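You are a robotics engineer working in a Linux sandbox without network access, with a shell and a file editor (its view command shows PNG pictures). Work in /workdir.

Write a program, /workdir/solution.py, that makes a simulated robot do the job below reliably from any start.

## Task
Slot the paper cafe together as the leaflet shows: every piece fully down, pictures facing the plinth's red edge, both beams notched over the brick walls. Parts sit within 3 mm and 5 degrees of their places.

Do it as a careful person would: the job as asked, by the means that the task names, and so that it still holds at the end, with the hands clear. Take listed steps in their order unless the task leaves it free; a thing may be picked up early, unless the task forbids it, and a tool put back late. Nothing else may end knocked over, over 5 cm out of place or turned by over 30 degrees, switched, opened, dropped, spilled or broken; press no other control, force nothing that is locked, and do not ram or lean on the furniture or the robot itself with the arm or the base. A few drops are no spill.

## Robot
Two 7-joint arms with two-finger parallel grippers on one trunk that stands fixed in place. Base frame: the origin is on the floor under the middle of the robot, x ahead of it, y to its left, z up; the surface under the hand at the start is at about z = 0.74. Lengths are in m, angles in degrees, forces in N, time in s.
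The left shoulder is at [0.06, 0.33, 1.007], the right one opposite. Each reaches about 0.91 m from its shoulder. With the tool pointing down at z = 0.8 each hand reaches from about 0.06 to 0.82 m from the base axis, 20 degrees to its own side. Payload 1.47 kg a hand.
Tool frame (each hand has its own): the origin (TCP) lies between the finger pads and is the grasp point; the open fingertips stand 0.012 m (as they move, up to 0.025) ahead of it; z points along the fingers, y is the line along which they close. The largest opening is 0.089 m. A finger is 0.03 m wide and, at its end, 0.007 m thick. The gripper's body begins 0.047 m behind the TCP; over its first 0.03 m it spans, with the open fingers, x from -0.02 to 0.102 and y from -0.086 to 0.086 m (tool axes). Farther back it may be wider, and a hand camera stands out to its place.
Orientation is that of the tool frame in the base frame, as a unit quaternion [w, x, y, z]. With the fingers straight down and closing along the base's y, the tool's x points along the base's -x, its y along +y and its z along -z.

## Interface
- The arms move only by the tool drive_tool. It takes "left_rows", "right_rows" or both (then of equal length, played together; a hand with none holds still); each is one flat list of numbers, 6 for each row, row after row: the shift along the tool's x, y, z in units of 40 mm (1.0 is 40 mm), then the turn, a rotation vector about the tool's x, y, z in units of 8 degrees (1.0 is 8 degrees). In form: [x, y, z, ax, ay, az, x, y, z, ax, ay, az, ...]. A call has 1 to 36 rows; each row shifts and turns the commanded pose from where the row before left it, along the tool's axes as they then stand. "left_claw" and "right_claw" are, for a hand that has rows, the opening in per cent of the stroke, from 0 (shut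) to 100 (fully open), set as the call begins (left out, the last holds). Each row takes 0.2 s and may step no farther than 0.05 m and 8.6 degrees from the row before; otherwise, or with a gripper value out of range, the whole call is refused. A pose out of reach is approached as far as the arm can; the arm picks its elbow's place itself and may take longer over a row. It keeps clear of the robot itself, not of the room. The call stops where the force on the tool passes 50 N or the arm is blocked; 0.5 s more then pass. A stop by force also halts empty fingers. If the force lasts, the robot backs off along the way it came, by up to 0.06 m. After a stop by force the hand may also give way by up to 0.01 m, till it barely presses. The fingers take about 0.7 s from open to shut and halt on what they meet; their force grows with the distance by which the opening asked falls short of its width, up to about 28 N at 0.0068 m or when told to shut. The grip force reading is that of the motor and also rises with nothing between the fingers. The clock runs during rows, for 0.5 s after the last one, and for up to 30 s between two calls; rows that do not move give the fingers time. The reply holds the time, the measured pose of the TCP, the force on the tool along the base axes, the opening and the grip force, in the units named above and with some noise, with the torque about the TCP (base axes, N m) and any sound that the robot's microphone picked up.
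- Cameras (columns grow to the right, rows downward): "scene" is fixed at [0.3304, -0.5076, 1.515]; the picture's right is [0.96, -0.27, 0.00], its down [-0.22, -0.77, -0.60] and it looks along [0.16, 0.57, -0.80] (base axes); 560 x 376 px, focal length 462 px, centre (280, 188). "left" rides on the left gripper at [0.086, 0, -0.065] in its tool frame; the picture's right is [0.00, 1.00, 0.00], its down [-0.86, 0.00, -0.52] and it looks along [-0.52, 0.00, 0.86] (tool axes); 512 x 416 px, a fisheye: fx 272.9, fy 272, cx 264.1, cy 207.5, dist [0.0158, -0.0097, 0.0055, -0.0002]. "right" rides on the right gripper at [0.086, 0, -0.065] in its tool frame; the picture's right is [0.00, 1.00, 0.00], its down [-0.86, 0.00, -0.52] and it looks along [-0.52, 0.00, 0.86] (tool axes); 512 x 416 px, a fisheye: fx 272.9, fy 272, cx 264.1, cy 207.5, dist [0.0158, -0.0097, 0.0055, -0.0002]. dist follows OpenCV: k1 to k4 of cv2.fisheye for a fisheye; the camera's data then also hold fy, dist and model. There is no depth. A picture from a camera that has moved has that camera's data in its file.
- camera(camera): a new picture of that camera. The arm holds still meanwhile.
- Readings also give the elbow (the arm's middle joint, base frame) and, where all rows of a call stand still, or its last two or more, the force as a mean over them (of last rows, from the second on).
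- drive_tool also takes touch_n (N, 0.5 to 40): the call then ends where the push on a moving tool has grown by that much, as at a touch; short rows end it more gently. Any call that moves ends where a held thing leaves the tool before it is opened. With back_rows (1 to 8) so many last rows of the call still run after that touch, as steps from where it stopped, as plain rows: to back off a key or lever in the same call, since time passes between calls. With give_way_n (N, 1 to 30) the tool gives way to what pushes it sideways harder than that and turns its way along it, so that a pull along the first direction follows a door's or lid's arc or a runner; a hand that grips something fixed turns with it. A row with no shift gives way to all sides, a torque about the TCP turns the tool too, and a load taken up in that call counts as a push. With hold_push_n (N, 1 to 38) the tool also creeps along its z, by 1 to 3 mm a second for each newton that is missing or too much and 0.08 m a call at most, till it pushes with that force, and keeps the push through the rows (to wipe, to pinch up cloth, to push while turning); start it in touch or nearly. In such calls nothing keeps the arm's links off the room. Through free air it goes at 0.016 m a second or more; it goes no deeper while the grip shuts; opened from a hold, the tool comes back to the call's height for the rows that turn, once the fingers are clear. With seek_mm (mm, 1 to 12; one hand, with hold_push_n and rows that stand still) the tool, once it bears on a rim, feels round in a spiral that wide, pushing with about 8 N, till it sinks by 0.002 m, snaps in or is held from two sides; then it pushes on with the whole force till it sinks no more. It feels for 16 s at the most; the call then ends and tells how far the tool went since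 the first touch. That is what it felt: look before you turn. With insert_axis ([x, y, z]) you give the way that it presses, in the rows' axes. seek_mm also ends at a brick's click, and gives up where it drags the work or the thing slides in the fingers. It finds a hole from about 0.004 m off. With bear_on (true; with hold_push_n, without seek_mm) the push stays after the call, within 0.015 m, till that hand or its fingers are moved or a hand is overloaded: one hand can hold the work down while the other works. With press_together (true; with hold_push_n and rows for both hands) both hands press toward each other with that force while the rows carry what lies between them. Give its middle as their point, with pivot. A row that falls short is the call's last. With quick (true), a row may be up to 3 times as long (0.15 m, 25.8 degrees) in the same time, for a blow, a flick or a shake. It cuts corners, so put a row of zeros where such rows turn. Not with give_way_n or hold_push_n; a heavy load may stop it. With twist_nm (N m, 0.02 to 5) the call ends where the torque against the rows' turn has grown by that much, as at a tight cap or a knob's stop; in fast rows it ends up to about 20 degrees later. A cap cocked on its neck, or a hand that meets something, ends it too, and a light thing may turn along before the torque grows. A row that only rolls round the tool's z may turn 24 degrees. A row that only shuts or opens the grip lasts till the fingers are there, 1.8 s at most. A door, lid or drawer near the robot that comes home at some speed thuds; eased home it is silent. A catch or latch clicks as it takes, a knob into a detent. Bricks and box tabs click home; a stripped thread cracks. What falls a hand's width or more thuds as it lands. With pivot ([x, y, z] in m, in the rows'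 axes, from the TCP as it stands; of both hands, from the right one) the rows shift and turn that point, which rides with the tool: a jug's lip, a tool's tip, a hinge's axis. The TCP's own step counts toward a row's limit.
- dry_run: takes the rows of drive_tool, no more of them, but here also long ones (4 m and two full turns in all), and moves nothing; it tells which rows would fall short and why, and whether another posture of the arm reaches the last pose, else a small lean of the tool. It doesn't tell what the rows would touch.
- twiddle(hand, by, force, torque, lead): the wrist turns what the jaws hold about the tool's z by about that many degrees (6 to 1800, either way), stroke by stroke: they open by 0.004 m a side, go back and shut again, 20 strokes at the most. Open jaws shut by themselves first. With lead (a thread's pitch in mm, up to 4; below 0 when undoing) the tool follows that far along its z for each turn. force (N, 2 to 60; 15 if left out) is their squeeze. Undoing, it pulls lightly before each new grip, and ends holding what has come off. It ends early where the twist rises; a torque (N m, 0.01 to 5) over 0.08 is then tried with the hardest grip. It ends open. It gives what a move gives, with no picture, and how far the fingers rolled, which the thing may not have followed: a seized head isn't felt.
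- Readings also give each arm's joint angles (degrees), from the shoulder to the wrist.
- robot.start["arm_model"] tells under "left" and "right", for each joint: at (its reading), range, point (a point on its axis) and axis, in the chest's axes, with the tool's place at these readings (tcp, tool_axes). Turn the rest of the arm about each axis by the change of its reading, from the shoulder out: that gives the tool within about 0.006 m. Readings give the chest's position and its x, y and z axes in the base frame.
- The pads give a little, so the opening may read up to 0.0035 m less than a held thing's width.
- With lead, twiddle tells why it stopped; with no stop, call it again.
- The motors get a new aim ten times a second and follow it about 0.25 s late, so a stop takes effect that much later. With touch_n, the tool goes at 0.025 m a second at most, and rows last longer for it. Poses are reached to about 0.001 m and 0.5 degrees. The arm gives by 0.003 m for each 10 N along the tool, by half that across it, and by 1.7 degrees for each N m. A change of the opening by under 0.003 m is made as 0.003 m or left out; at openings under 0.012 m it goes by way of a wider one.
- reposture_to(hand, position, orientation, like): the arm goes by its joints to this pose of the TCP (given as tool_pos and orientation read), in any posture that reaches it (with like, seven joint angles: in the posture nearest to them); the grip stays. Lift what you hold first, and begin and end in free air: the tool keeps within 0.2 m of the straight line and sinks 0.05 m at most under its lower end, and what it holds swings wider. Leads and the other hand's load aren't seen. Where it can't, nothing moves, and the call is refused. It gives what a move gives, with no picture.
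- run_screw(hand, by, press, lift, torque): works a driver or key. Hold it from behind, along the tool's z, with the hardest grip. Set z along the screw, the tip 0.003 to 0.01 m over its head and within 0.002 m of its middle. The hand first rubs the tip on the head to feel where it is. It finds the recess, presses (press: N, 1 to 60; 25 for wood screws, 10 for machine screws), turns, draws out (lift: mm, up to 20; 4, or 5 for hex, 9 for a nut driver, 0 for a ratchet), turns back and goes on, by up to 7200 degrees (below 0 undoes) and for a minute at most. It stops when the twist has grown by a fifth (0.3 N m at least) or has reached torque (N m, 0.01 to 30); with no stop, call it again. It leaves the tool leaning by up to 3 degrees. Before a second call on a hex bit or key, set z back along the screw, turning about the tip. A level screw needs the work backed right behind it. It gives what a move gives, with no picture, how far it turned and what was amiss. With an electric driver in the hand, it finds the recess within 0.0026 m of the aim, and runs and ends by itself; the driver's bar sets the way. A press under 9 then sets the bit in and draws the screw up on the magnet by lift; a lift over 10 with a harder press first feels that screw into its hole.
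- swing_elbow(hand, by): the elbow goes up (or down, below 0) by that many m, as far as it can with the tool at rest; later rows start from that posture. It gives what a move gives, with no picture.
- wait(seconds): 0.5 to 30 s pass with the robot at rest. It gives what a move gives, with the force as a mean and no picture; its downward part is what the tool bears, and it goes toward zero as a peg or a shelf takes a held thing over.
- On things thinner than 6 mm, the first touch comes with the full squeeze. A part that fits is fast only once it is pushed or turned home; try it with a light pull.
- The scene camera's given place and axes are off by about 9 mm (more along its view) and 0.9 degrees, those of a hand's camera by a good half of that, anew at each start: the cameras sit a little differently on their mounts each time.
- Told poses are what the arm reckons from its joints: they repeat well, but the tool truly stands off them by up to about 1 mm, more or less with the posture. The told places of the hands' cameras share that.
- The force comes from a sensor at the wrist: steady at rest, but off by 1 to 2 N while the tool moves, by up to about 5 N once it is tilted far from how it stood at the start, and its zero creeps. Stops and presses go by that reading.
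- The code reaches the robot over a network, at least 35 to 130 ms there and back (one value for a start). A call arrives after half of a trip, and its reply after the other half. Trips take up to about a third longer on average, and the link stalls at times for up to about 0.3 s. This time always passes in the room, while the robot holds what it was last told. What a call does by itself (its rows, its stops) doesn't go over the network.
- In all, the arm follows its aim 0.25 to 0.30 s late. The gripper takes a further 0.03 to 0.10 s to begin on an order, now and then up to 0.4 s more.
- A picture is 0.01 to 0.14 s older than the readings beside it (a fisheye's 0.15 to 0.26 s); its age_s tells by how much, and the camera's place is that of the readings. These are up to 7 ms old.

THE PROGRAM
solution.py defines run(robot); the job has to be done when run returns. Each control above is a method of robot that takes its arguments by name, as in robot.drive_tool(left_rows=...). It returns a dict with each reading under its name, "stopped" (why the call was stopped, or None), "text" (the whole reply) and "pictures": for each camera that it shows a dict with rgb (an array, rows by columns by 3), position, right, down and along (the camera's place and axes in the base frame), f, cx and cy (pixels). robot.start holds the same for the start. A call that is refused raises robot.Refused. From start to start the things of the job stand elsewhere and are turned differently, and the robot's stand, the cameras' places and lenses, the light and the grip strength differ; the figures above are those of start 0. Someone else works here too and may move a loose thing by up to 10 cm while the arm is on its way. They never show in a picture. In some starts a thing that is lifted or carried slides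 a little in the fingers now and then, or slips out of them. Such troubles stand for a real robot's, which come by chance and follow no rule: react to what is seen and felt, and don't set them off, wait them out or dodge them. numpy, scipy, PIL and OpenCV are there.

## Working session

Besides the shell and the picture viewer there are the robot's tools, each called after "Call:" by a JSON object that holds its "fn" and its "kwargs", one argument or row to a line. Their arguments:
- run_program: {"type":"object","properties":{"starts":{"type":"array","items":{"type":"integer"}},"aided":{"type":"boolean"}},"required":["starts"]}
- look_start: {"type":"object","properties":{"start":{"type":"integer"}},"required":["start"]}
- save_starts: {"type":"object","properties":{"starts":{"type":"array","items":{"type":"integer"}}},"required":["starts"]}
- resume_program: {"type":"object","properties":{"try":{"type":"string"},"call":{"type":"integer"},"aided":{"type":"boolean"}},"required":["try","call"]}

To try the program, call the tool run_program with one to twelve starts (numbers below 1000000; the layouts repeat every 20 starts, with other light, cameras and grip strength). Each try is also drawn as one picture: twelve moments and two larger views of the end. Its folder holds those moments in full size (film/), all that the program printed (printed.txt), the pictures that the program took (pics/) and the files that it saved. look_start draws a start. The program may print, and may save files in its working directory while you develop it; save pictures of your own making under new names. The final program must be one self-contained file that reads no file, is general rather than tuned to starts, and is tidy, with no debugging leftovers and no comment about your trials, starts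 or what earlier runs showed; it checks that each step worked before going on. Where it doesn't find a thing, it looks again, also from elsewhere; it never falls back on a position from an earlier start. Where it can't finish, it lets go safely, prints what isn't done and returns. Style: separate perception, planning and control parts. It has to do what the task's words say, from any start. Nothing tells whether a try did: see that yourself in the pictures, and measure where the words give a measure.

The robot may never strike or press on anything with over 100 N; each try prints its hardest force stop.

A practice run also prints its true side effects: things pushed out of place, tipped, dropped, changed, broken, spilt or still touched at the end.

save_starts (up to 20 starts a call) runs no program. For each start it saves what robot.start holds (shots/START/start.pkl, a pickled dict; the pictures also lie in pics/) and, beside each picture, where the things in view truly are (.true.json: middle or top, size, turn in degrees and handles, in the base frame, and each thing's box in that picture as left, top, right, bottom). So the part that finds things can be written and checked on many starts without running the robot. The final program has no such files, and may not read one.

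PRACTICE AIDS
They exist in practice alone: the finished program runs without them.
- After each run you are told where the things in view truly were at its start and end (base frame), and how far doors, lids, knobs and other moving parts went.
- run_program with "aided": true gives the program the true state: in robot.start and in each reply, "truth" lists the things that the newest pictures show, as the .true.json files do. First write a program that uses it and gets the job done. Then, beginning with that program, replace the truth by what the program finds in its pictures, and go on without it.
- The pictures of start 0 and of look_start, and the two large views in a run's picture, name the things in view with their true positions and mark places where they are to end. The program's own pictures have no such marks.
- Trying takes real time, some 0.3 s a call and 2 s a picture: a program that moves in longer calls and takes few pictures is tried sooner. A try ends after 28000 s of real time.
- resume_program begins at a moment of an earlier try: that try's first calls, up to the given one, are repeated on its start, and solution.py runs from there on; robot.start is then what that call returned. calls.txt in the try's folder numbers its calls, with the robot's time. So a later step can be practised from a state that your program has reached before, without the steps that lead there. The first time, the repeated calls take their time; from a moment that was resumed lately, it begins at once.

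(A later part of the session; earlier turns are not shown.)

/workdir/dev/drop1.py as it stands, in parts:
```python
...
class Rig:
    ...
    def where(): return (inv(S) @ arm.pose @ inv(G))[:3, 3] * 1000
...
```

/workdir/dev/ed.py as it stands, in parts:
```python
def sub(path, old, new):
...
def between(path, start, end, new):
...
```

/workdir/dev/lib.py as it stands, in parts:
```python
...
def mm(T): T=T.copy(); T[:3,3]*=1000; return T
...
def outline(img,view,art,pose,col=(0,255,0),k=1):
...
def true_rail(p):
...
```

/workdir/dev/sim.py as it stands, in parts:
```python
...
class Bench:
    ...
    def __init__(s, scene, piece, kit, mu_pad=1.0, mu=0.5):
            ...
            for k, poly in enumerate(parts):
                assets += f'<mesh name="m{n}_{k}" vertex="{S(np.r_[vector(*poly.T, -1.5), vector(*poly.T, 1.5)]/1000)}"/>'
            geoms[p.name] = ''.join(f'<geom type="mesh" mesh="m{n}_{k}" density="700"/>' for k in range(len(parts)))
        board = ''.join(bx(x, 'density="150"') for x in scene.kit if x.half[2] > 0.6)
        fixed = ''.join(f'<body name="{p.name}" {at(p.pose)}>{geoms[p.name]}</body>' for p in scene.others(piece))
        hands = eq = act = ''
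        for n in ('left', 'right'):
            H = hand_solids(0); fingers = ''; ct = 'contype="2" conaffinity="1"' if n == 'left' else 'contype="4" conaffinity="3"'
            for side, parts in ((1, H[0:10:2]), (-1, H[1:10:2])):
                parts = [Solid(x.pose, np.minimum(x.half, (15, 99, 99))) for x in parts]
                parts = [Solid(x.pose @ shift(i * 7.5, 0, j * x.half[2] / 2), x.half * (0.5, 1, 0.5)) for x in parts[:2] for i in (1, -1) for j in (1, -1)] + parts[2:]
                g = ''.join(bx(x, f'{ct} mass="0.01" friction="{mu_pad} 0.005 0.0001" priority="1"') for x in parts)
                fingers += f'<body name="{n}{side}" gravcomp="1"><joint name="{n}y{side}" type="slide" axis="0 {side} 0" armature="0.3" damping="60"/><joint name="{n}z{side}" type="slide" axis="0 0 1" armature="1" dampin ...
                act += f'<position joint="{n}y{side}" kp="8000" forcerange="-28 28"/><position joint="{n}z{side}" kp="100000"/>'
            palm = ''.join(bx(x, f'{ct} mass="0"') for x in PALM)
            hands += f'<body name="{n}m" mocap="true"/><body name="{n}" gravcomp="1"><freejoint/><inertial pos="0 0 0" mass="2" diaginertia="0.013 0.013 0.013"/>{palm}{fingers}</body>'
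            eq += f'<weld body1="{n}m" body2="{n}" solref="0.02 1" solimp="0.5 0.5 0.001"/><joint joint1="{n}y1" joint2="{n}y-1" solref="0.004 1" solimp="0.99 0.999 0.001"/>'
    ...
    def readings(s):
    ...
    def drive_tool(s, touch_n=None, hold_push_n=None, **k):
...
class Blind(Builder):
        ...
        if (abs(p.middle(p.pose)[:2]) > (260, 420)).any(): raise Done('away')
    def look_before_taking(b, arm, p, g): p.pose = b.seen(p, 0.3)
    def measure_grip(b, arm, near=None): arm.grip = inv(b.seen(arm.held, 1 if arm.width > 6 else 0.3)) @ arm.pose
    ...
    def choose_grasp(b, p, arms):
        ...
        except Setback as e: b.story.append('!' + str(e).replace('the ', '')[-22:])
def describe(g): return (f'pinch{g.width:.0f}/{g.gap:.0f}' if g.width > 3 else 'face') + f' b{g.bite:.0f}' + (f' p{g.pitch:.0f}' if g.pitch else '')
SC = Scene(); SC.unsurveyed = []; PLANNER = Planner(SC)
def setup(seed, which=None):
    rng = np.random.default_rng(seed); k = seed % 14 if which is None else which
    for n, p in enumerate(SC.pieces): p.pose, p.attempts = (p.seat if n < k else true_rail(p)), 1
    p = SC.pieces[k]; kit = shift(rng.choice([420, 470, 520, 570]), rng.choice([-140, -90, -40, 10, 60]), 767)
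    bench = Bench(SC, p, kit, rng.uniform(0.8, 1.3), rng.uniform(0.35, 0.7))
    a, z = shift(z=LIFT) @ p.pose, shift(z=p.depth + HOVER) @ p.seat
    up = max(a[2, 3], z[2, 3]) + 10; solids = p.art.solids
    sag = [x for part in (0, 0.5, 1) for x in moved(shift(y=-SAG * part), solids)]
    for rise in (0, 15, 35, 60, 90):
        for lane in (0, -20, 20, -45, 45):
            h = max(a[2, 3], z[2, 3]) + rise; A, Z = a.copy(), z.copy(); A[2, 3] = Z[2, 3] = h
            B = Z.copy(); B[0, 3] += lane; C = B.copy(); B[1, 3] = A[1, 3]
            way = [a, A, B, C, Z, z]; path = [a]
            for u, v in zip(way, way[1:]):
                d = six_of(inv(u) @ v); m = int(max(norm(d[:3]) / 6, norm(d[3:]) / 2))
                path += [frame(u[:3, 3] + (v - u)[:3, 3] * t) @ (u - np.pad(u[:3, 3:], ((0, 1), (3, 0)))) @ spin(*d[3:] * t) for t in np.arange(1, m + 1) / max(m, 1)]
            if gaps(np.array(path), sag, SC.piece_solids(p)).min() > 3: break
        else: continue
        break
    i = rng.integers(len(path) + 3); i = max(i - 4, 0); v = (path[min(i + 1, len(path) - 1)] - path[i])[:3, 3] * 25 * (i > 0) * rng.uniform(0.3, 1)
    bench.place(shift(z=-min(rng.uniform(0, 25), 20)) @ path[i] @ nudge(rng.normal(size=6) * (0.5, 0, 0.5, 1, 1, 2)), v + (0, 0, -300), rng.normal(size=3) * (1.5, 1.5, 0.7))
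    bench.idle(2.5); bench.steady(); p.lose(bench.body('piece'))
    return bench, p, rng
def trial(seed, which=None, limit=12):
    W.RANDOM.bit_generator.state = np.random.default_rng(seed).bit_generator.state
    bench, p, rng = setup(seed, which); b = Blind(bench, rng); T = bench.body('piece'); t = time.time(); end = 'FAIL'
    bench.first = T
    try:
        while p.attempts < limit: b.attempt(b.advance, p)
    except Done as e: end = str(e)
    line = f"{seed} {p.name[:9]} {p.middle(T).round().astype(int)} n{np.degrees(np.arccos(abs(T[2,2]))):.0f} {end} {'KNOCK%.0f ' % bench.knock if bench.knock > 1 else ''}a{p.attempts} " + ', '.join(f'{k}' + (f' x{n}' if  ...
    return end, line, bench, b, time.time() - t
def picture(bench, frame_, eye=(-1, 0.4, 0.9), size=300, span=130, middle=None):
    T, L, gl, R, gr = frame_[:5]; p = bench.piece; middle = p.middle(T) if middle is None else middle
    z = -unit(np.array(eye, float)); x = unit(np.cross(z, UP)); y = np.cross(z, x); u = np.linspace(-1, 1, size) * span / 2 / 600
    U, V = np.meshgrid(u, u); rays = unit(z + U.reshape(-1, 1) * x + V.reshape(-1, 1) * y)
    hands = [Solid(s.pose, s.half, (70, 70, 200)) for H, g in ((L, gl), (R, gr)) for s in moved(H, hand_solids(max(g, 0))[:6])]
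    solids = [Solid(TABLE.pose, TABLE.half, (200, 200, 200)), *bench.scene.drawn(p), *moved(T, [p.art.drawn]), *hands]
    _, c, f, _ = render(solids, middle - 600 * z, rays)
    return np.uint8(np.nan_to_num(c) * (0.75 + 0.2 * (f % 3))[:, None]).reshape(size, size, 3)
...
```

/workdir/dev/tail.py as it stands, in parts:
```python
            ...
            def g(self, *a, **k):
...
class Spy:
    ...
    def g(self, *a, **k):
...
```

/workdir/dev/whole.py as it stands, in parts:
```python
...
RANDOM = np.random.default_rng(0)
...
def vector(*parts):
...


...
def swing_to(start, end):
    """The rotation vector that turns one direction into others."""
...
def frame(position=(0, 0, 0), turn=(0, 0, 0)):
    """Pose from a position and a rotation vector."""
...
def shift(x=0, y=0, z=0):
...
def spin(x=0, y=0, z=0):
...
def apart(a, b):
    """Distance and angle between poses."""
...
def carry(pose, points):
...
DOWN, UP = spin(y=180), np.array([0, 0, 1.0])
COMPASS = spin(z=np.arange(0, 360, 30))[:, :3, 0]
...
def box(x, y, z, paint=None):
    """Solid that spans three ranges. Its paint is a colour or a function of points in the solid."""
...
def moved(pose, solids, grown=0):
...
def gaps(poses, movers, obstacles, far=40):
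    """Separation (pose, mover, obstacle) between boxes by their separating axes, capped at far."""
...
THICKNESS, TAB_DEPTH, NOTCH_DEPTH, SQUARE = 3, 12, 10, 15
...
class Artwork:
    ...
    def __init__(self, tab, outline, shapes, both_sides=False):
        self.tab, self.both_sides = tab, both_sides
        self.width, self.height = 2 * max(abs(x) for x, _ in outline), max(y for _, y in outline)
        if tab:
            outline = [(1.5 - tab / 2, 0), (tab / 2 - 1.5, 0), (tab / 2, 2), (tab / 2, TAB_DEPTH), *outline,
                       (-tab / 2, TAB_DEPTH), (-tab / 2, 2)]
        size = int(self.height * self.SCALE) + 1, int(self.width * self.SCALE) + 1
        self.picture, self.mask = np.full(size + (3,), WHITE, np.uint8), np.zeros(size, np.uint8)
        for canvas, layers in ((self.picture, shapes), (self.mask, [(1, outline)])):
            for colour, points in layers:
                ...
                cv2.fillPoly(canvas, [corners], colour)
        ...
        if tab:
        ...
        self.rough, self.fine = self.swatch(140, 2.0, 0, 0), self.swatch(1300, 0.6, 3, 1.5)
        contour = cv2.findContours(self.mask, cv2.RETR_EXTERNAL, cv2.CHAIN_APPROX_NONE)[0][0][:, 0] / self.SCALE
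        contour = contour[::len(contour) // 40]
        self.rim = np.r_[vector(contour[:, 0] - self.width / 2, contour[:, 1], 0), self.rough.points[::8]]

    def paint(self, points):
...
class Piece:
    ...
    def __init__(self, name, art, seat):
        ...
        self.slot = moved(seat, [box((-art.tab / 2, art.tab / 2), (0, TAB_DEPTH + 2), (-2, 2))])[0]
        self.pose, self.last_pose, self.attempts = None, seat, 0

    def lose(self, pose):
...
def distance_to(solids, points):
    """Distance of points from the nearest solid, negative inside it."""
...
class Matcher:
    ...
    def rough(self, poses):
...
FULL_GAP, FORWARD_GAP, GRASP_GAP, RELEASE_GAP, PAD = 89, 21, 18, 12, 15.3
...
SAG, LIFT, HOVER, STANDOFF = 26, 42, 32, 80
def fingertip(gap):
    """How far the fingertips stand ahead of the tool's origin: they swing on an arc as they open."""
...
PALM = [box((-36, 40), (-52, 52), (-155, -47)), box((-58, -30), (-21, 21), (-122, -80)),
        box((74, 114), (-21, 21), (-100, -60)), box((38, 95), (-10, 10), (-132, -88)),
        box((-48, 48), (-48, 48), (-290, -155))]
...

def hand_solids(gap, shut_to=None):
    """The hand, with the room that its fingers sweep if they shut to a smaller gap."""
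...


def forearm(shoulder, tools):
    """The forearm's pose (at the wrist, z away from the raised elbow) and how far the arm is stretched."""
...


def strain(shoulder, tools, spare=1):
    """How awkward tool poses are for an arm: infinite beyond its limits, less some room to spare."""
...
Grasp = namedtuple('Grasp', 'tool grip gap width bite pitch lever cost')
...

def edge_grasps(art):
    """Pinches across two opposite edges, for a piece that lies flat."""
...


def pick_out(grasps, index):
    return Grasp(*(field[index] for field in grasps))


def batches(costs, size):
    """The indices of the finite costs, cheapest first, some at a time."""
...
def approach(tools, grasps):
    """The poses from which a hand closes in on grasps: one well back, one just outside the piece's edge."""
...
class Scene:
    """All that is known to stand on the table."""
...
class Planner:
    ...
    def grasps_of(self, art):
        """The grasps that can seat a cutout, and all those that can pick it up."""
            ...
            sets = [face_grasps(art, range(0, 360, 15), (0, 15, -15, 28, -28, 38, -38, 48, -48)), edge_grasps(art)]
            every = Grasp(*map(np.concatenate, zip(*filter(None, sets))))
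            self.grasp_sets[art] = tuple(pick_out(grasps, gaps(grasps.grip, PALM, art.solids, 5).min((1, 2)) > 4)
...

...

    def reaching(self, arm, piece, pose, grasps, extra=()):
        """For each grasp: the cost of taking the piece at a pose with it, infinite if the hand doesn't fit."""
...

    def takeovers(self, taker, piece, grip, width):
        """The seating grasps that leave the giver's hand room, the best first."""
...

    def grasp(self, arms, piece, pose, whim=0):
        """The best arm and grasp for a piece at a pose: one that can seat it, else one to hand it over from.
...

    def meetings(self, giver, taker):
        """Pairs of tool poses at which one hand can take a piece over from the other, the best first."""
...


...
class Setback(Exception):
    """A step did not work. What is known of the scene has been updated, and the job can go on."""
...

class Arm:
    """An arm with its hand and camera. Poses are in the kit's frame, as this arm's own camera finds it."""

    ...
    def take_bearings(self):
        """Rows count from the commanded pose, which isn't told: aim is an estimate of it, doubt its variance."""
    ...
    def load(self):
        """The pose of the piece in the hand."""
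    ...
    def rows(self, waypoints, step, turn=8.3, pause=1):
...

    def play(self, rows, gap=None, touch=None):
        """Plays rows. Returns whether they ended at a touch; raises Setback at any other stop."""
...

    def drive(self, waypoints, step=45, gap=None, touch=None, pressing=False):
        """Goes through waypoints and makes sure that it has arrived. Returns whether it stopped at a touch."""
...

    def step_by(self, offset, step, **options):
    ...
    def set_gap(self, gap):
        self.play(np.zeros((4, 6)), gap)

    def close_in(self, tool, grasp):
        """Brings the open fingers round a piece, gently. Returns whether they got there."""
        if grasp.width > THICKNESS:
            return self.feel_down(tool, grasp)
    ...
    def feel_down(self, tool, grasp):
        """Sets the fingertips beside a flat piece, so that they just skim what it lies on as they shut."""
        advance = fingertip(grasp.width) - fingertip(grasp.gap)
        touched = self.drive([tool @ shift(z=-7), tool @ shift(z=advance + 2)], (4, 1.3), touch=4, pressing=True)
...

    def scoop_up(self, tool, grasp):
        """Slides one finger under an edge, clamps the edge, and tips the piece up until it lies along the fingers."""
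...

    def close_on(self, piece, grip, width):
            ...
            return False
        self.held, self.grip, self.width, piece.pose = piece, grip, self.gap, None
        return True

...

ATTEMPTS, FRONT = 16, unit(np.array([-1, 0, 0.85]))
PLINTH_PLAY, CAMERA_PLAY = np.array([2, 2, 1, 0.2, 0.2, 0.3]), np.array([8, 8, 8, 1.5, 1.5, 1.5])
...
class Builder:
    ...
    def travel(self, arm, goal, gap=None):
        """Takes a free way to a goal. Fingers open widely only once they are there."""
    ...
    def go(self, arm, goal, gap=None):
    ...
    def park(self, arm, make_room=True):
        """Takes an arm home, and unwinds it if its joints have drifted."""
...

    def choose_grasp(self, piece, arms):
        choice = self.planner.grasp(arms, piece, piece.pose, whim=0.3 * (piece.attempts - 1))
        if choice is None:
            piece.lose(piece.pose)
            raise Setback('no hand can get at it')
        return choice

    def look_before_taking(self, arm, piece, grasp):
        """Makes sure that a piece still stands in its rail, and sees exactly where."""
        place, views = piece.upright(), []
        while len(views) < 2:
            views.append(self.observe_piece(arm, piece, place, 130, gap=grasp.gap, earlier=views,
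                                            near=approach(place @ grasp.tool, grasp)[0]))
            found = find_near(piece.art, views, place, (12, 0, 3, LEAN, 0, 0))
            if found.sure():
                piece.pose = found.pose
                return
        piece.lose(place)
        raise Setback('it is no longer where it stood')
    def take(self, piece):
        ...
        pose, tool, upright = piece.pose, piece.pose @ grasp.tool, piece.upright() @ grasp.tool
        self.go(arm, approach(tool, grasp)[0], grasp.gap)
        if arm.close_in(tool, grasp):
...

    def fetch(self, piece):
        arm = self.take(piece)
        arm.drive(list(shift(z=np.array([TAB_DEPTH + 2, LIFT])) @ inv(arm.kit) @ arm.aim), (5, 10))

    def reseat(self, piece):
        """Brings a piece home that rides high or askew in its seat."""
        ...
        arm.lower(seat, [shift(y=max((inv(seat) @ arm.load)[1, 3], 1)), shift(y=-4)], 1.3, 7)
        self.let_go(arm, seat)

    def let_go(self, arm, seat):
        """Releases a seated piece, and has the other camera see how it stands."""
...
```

```bash
cd /workdir/dev; cat > p_.py <<'EOF'
from ed import *
sub(2, '''        contour = cv2.findContours(self.mask, cv2.RETR_EXTERNAL, cv2.CHAIN_APPROX_NONE)[0][0][:, 0] / self.SCALE
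        contour = contour[::len(contour) // 40]
        self.rim = np.r_[vector(contour[:, 0] - self.width / 2, contour[:, 1], 0), self.rough.points[::8]]
''', '''        contour = cv2.findContours(self.mask, cv2.RETR_EXTERNAL, cv2.CHAIN_APPROX_NONE)[0][0][::6, 0] / self.SCALE
        self.outline = vector(contour[:, 0] - self.width / 2, contour[:, 1], 0)
        ahead = np.roll(contour, -1, 0) - np.roll(contour, 1, 0)
        self.outward = np.degrees(np.arctan2(ahead[:, 0], -ahead[:, 1]))
        self.rim = np.r_[self.outline[::len(contour) // 36], self.rough.points[::8]]
''')
sub(2, '''        self.pose, self.last_pose, self.attempts = None, seat, 0
''', '''        self.pose, self.last_pose, self.attempts, self.failed_grasps = None, seat, 0, []
''')
between(4, 'def hand_solids(', 'def forearm(', '''def finger_solids(sweep=0):
    """The finger on the tool's y side, about the middle of its pad's tip, with the room that it sweeps inwards."""
    return [box((-PAD, PAD), (-sweep, thick), (-back, -front))
            for thick, front, back in ((7, 0, 12), (12, 12, 42), (20, 42, 47), (31, 47, 54), (47, 54, 85))]


def finger_poses(gap, shut_to):
    """Both fingers at a gap, as far forward as they come while they shut to a smaller one."""
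    pose = shift(y=gap / 2, z=fingertip(np.clip(FORWARD_GAP, shut_to, gap)))
    return pose, spin(z=180) @ pose


def hand_solids(gap, shut_to=None):
    shut_to = gap if shut_to is None else shut_to
    finger = finger_solids((gap - shut_to) / 2)
    return [solid for pose in finger_poses(gap, shut_to) for solid in moved(pose, finger)] + PALM


def hand_room(tools, gap, shut_to, obstacles):
    """The room round hands that each have a pose and a gap of their own, up to 4 mm."""
    parts = [(tools @ pose, finger_solids()) for pose in finger_poses(gap, shut_to)] + [(tools, PALM)]
    room = np.full(len(tools), 4.0)
    for poses, solids in parts:
        free = room > 0
        room[free] = np.minimum(room[free], gaps(poses[free], solids, obstacles, 4).min((1, 2), initial=4))
    return room


''')
between(4, 'def edge_grasps(art):', 'def pick_out(', '''def edge_grasps(art, count=20000):
    """Pinches across two opposite edges: square to a face, or leaning to reach into tight places."""
    anchor, (flip, roll) = RANDOM.integers(len(art.outline), size=count), RANDOM.choice((0, 180), (2, count))
    tip, lean, aside, depth = (RANDOM.choice(values, count) for values in (
        (0, 0, 0, 0, 15, -15, 30, -30), (0, 0, 0, 0, 20, -20, 40, -40, 65, -65), range(-12, 13, 4), (1.2, 3.5, 7)))
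    heading, face = 5 * np.round(art.outward[anchor] / 5), shift(z=THICKNESS / 2 * np.sign(flip - 90))
    square = face @ frame(art.outline[anchor], vector(0, 0, heading - 90)) @ spin(y=flip)
    tips = square @ spin(x=tip) @ spin(y=lean) @ shift(aside, 0, depth)
    x, y, z = np.moveaxis(carry(np.float32(inv(tips) @ face), np.float32(art.outline)), -1, 0)
    along = carry(np.float32(inv(square)), np.float32(art.outline))[..., 0]
    facing = np.cos(np.radians(art.outward - heading[:, None]))
    covered, nearby, sides = (abs(x) < PAD - 1) & (z < -1), (abs(x) < PAD + 2) & (z < 2), []
    for side in (1, -1):
        outermost = (side * y).max(-1, where=covered, initial=-999)
        touching = covered & (side * y > outermost[:, None] - 0.8) & (side * facing > 0.93)
        touching &= (side * y).max(-1, where=nearby, initial=-999)[:, None] < outermost[:, None] + 1.5
        sides.append([outermost, *(values.max(-1, where=touching, initial=-999) for values in (-z, along, -along))])
    (high, low), bites, ends, starts = np.moveaxis(sides, 0, 1)
    bite, contact, margin = bites.min(0), ends.min(0) + starts.min(0), RANDOM.choice((2.5, 6), count)
    width = np.clip(high + low + THICKNESS * np.sin(np.radians(abs(tip))), 0, FULL_GAP)
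    tool = tips @ shift(0, (high - low) / 2, -fingertip(width)) @ spin(z=roll)
    off_centre = abs(carry(inv(square), art.balance)[:, 0, 0] - (ends.min(0) - starts.min(0)) / 2)
    cost = (3 + 2 / np.sqrt(np.clip(bite, 1, 7)) + 12 / (np.maximum(contact, 0) + 5) + off_centre / 25 + 5 / margin
            + abs(tip) / 20 + abs(lean) / 40)
    grasps = Grasp(tool, tool, np.minimum(width + 2 * margin, FULL_GAP), width, bite, 0 * bite, 0 * bite, cost)
    return pick_out(grasps, (width > 10) & (width < FULL_GAP - 6) & (bite > 1) & (contact > -0.1 * width))


''')
sub(4, '''zip(*filter(None, sets))''', '''zip(*sets)''')
between(4, '    def reaching(self', '    def takeovers(', '''    def reaching(self, arm, piece, pose, grasps):
        """For each grasp: the cost of taking the piece at a pose with it, infinite if the hand doesn't fit."""
        tools, obstacles = pose @ grasps.tool, self.scene.obstacles(piece)
        (before, entry), after = approach(tools, grasps), shift(z=LIFT) @ tools
        cost = np.max([strain(arm.shoulder, poses) for poses in (tools, before, after)], 0)
        for poses, gap in ((tools, grasps.gap), (tools, grasps.width), (entry, grasps.gap), (before, grasps.gap),
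                           (before @ shift(z=-STANDOFF / 2), grasps.gap), (after, grasps.width)):
            free = np.isfinite(cost)
            room = hand_room(poses[free], gap[free], grasps.width[free], obstacles)
            cost[free] += np.where(room > 0.2, (4 - room) / 8, np.inf)
        return cost

''')
between(4, '    def grasp(self, arms', '    def meetings(', '''    def grasp(self, arms, piece):
        """The best arm and grasp for a piece: one that can seat it, else one to hand it over from."""
        options = []
        for direct, grasps in zip((True, False), self.grasps_of(piece.art)):
            for arm in arms:
                options += itertools.islice(self.grasp_options(arm, piece, grasps, direct), 12)
            if options and min(option[0] for option in options) < 9:
                break
        return min(options, key=lambda option: option[0])[1:] if options else None

    def grasp_options(self, arm, piece, grasps, direct):
        """Possible grasps with their costs, roughly the best first. Those like one that has failed cost more."""
        tools = piece.pose @ grasps.tool
        own_cost, effort = grasps.cost.copy(), strain(arm.shoulder, tools)
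        for failed in piece.failed_grasps:
            distance, angle = apart(failed, tools)
            own_cost += 3 * np.exp(-distance / 25 - angle / 30)
        for index in batches(own_cost + effort, 600):
            batch = pick_out(grasps, index)
            cost = own_cost[index] + effort[index] + self.reaching(arm, piece, piece.pose, batch)
            batch, cost = pick_out(batch, np.isfinite(cost)), cost[np.isfinite(cost)]
            seating, seats = self.seating(arm, piece, batch.grip)
            seating += apart(piece.pose @ batch.grip, seats @ batch.grip)[1] / 400
            for i in np.argsort(cost + (seating if direct else np.minimum(seating, 8)))[:12]:
                grasp = pick_out(batch, i)
                if not direct and not arm.other.held:
                    onward = self.takeovers(arm.other, piece, grasp.grip, grasp.width).cost
                    seating[i] = min(seating[i], 2 + onward.min(initial=np.inf))
                if np.isfinite(seating[i]):
                    yield cost[i] + seating[i], arm, grasp

    def drags(self, arm, piece, count=4000):
        """Ways to slide a lying piece along under the shut fingertips: the tool's first poses and the piece's moves."""
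        points, obstacles = carry(piece.pose, piece.art.rough.points), self.scene.obstacles(piece)
        spots = points[RANDOM.integers(len(points), size=count)]
        tools = frame(spots, vector(0, 0, RANDOM.uniform(0, 360, count))) @ DOWN
        x, y, z = np.moveaxis(carry(inv(tools), points), -1, 0)
        beneath = (abs(x) < PAD) & (abs(y) < 7)
        tools = tools @ shift(z=z.min(-1, where=beneath, initial=0) - THICKNESS / 2 - fingertip(0))
        steps = COMPASS[RANDOM.integers(len(COMPASS), size=count)] * RANDOM.uniform(6, 70, (count, 1))
        turns = vector(0, 0, RANDOM.choice((0, 0, 15, -15, 35, -35), count))
        cost = (tools[:, 2, 3] - points[:, 2].min()) / 6 + norm(spots - points.mean(0), axis=-1) / 25
        cost += 60 / (beneath.mean(-1) * len(piece.art.points) / piece.art.SCALE ** 2)
        rim = carry(piece.pose, piece.art.rim)
        least = np.minimum(distance_to(obstacles, rim), 1.5) - 1
        for part in np.linspace(0, 1, 8):
            moves = frame(spots + part * steps, part * turns) @ frame(-spots)
            free = np.isfinite(cost)
            fits = hand_room(moves[free] @ tools[free], 0, 0, obstacles) > 0.5
            fits &= (distance_to(obstacles, carry(moves[free], rim)) > least).all(-1)
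            cost[free] += np.where(fits, strain(arm.shoulder, moves[free] @ tools[free]) / 8, np.inf)
        best = np.argsort(cost)[:min(np.isfinite(cost).sum(), 60)]
        return zip(cost[best], tools[best], moves[best])

    def drag(self, arms, piece):
        """The arm, and its first and last pose, for a drag to where the piece can be picked up, or else far."""
        grasps, options = self.grasps_of(piece.art)[1], []
        normal, rim = piece.pose[:3, 2] * np.sign(piece.pose[2, 2]), carry(piece.pose, piece.art.rim)
        foot = rim[rim[:, 2].argmin()]
        flat = frame(foot, swing_to(normal, UP)) @ frame(-foot) @ piece.pose
        for arm in arms:
            handy = pick_out(grasps, np.argsort(grasps.cost + 3 * strain(arm.shoulder, flat @ grasps.tool))[:1500:5])
            for cost, tool, move in self.drags(arm, piece):
                falls = distance_to(self.scene.solids(piece), carry(move @ flat, piece.art.rim)).min() > 0
                taking = self.reaching(arm, piece, move @ (flat if falls else piece.pose), handy) + handy.cost
                length = apart(tool, move @ tool)[0]
                options.append((cost + min(taking.min() + length / 40, 25 - length / 20), arm, tool, move @ tool))
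        return min(options, key=lambda option: option[0])[1:] if options else None

''')
# control
between(5, '    def play(self', '    def drive(self', '''    def play(self, rows, gap=None, touch=None, push=None):
        """Plays rows. Returns whether they ended at a touch; raises Setback at any other stop that matters."""
        claw = None if gap is None else min(100 * gap / FULL_GAP, 100)
        options = {f'{self.name}_claw': claw, 'touch_n': touch, 'hold_push_n': push}
        options = {name: value for name, value in options.items() if value is not None}
        for first in range(0, len(rows), 36):
            options[f'{self.name}_rows'] = np.ravel(rows[first:first + 36]).tolist()
            self.readings.update(self.robot.drive_tool(**options))
            stopped = self.readings['stopped'] or ''
            if stopped or push:
                self.take_bearings()
            if self.held and (self.gap < max(1.2, self.width - 6) or 'left the tool' in stopped):
                self.take_bearings()
                self.held.lose(self.load)
                self.held = None
                raise Setback('it slipped out of the fingers')
            if 'left the tool' in stopped:
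                raise Brush(f'the {self.name} fingers brushed something')
            if stopped and not (touch and 'was asked' in stopped):
                raise Setback(f'the {self.name} arm was stopped: {stopped}')
            if stopped:
                return True
        return False

''')
sub(5, '''class Arm:''', '''class Brush(Setback):
    """Empty fingers lost touch with something, which the robot takes for a dropped load."""


class Arm:''')
sub(5, '''        self.play(np.zeros((4, 6)), gap)
''', '''        try:
            self.play(np.zeros((4, 6)), gap)
        except Brush:
            self.play(np.zeros((3, 6)), gap)
''')
between(5, '        advance = fingertip(grasp.width)', '    def scoop_up', '''        advance = fingertip(max(grasp.width, min(grasp.gap, FORWARD_GAP))) - fingertip(grasp.gap)
        path = tool @ shift(z=np.array([-5, advance + 3]))
        if self.drive(list(path), (4, 1.3), touch=4, pressing=True) and advance > 1.2:
            self.step_by((0.7 - advance) * tool[:3, 2], 2, pressing=True)
        return (inv(tool) @ self.pose)[2, 3] > -grasp.bite - 1.5

    def drag(self, first, last):
        """Sets the shut fingertips on a piece and slides it along under a light push."""
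        if self.drive([first @ shift(z=-5), first @ shift(z=5)], (5, 1.3), touch=3, pressing=True):
            self.play(self.rows([last @ inv(first) @ self.pose], 2.5, 2), push=3)
        self.step_by((0, 0, HOVER), 10)

''')
# job
between(6, '    def choose_grasp(self', '    def look_before_taking', '''    def choose_grasp(self, piece, arms):
        """A piece that can't be grasped where it lies, or keeps being missed there, is slid along first."""
        choice = self.planner.grasp(arms, piece) if len(piece.failed_grasps) < 3 else None
        if choice:
            return choice
        pose, plan, piece.failed_grasps = piece.pose, self.planner.drag(arms, piece), []
        try:
            if plan:
                arm, first, last = plan
                self.park(arm.other)
                self.go(arm, shift(z=HOVER) @ first, 0)
                arm.drag(first, last)
                pose = last @ inv(first) @ pose
        finally:
            piece.lose(pose)
        raise Setback('it had to be slid along' if plan else 'no hand can get at it')

''')
between(6, '''        self.go(arm, approach(tool, grasp)[0], grasp.gap)''', '''    def fetch(''', '''        before = approach(tool, grasp)[0]
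        piece.failed_grasps.append(tool)
        if not self.travel(arm, before, grasp.gap):
            self.go(arm, before @ shift(z=-STANDOFF / 2), grasp.gap)
            arm.drive([before], 10)
        piece.lose(pose)
        if arm.close_in(tool, grasp):
            if apart(tool, upright)[1] > 0.5 and not grasp.pitch:
                arm.drive([upright @ inv(tool) @ arm.pose], 5)
            if arm.close_on(piece, grasp.grip, grasp.width):
                return arm
        arm.set_gap(grasp.gap)
        arm.step_by(-(grasp.bite + 15) * tool[:3, 2], 10)
        raise Setback('the fingers missed it')

''')
sub(6, '''@ inv(arm.kit) @ arm.aim), (5, 10))
''', '''@ inv(arm.kit) @ arm.aim), (5, 10))
        piece.failed_grasps.clear()
''')
sub(6, '''        self.let_go(arm, seat)

    def let_go''', '''        piece.failed_grasps.clear()
        self.let_go(arm, seat)

    def let_go''')
sub(6, 'ATTEMPTS, FRONT = 16,', 'ATTEMPTS, FRONT = 30,')
sub(5, '''self.held, self.grip, self.width, piece.pose = piece, grip, self.gap, None''', '''self.held, self.grip, self.width, piece.pose = piece, grip, self.gap, None''')
sub('/workdir/dev/sim.py', "((1, H[0:10:2]), (-1, H[1:10:2]))", "((1, H[0:5]), (-1, H[5:10]))")
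sub('/workdir/dev/sim.py', "hand_solids(max(g, 0))[:6]", "np.array(hand_solids(max(g, 0)) + [None], object)[[0, 1, 2, 5, 6, 7]]")
sub('/workdir/dev/sim.py', "p.pose, p.attempts = (p.seat if n < k else true_rail(p)), 1", "p.pose, p.attempts, p.failed_grasps = (p.seat if n < k else true_rail(p)), 1, []")
sub('/workdir/dev/sim.py', "limit=12", "limit=16")
sub('/workdir/dev/sim.py', """ + (f' p{g.pitch:.0f}' if g.pitch else '')""", """ + (f' p{g.pitch:.0f}' if g.pitch else f' l{np.degrees(np.arccos(min(abs(g.tool[2, 2]), 1))):.0f}' if g.width > 3 else '')""")
EOF
python p_.py; export OMP_NUM_THREADS=1 OPENBLAS_NUM_THREADS=1; python - <<'EOF'
from lib import *
sc=Scene()
for p in sc.pieces:
    t=time.time(); a=p.art; g=edge_grasps(a)
    out=np.stack([np.cos(np.radians(a.outward)),np.sin(np.radians(a.outward))],-1)
    print(p.name,len(a.outline),len(a.rim),'outward ok',((a.outline[:,:2]-a.balance[0,:2])*out).sum(-1).mean().round(1),len(g.cost),np.unique(g.width.round(-1)),g.cost.min(initial=99).round(1),round(time.time()-t,1))
EOF
```

```text
espresso machine 154 57 outward ok 29.0 11739 [30. 40. 50. 60. 70. 80.] 5.0 0.3
dresser 174 62 outward ok 31.3 12972 [40. 50. 60. 70. 80.] 5.0 0.3
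pot plant 110 55 outward ok 17.7 6732 [10. 20. 30. 50. 60.] 5.1 0.2
counter 171 61 outward ok 27.4 7740 [30. 40. 50. 60. 70. 80.] 5.3 0.3
blue chair 100 68 outward ok 13.5 10769 [10. 20. 30. 40. 50. 60.] 5.1 0.2
round table 100 68 outward ok 19.2 10632 [20. 30. 40. 50.] 5.2 0.2
red chair 100 68 outward ok 13.4 10711 [10. 20. 30. 40. 50. 60.] 5.1 0.2
flower box 98 67 outward ok 19.0 12806 [30. 40. 50.] 5.0 0.2
chalkboard 99 68 outward ok 17.3 12206 [20. 30. 40. 50.] 5.2 0.2
striped wall 345 57 outward ok 62.3 0 [] 99.0 0.5
left brick wall 327 55 outward ok 53.0 26 [70. 80.] 8.3 0.4
right brick wall 327 55 outward ok 53.0 30 [70. 80.] 7.9 0.4
bunting beam 298 56 outward ok 21.9 12269 [20. 30.] 5.0 0.4
awning beam 298 56 outward ok 23.5 8909 [20. 30. 40.] 5.1 0.4
```

```bash
cd /workdir; ls; ls src dev; wc -l src/*; cat dev/mk.sh
```

```text
dev
pics
runs
shots
solution.py
src
start0
view
dev:
a1.py
a2.py
b1.py
b2.py
base.py
brief.sh
cal.py
drop1.py
e1.py
e2.py
e3.py
e4.py
e5.py
e6.py
ed.py
ex1.py
ex2.py
ex3.py
ex4.py
ex5.py
k1.py
lib.py
log.sh
mk.sh
p1.py
p2.py
p3.py
p4.py
p5.py
p_.py
proto.py
q1.py
resume.py
sim.log
sim.py
stat1.py
stat2.py
sv.py
t1.py
t2.py
t3.py
t4.py
t5.py
t6.py
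t7.py
t8.py
t9.py
tail.py
u1.py
v1.py
v2.py
v3.py
v4.py
v5.py
whole.py
x_cfg.py
x_drop.py
x_probe.py
x_release.py
x_resume.py

src:
1_geometry.py
2_kit.py
3_perception.py
4_planning.py
5_control.py
6_job.py
   134 src/1_geometry.py
   245 src/2_kit.py
   373 src/3_perception.py
   474 src/4_planning.py
   234 src/5_control.py
   510 src/6_job.py
  1970 total
#!/bin/bash
cd /workdir; cat src/[1-9]_*.py "$@" > solution.py; python -m pyflakes solution.py 2>/dev/null; python -c "import ast;ast.parse(open('solution.py').read())"
```

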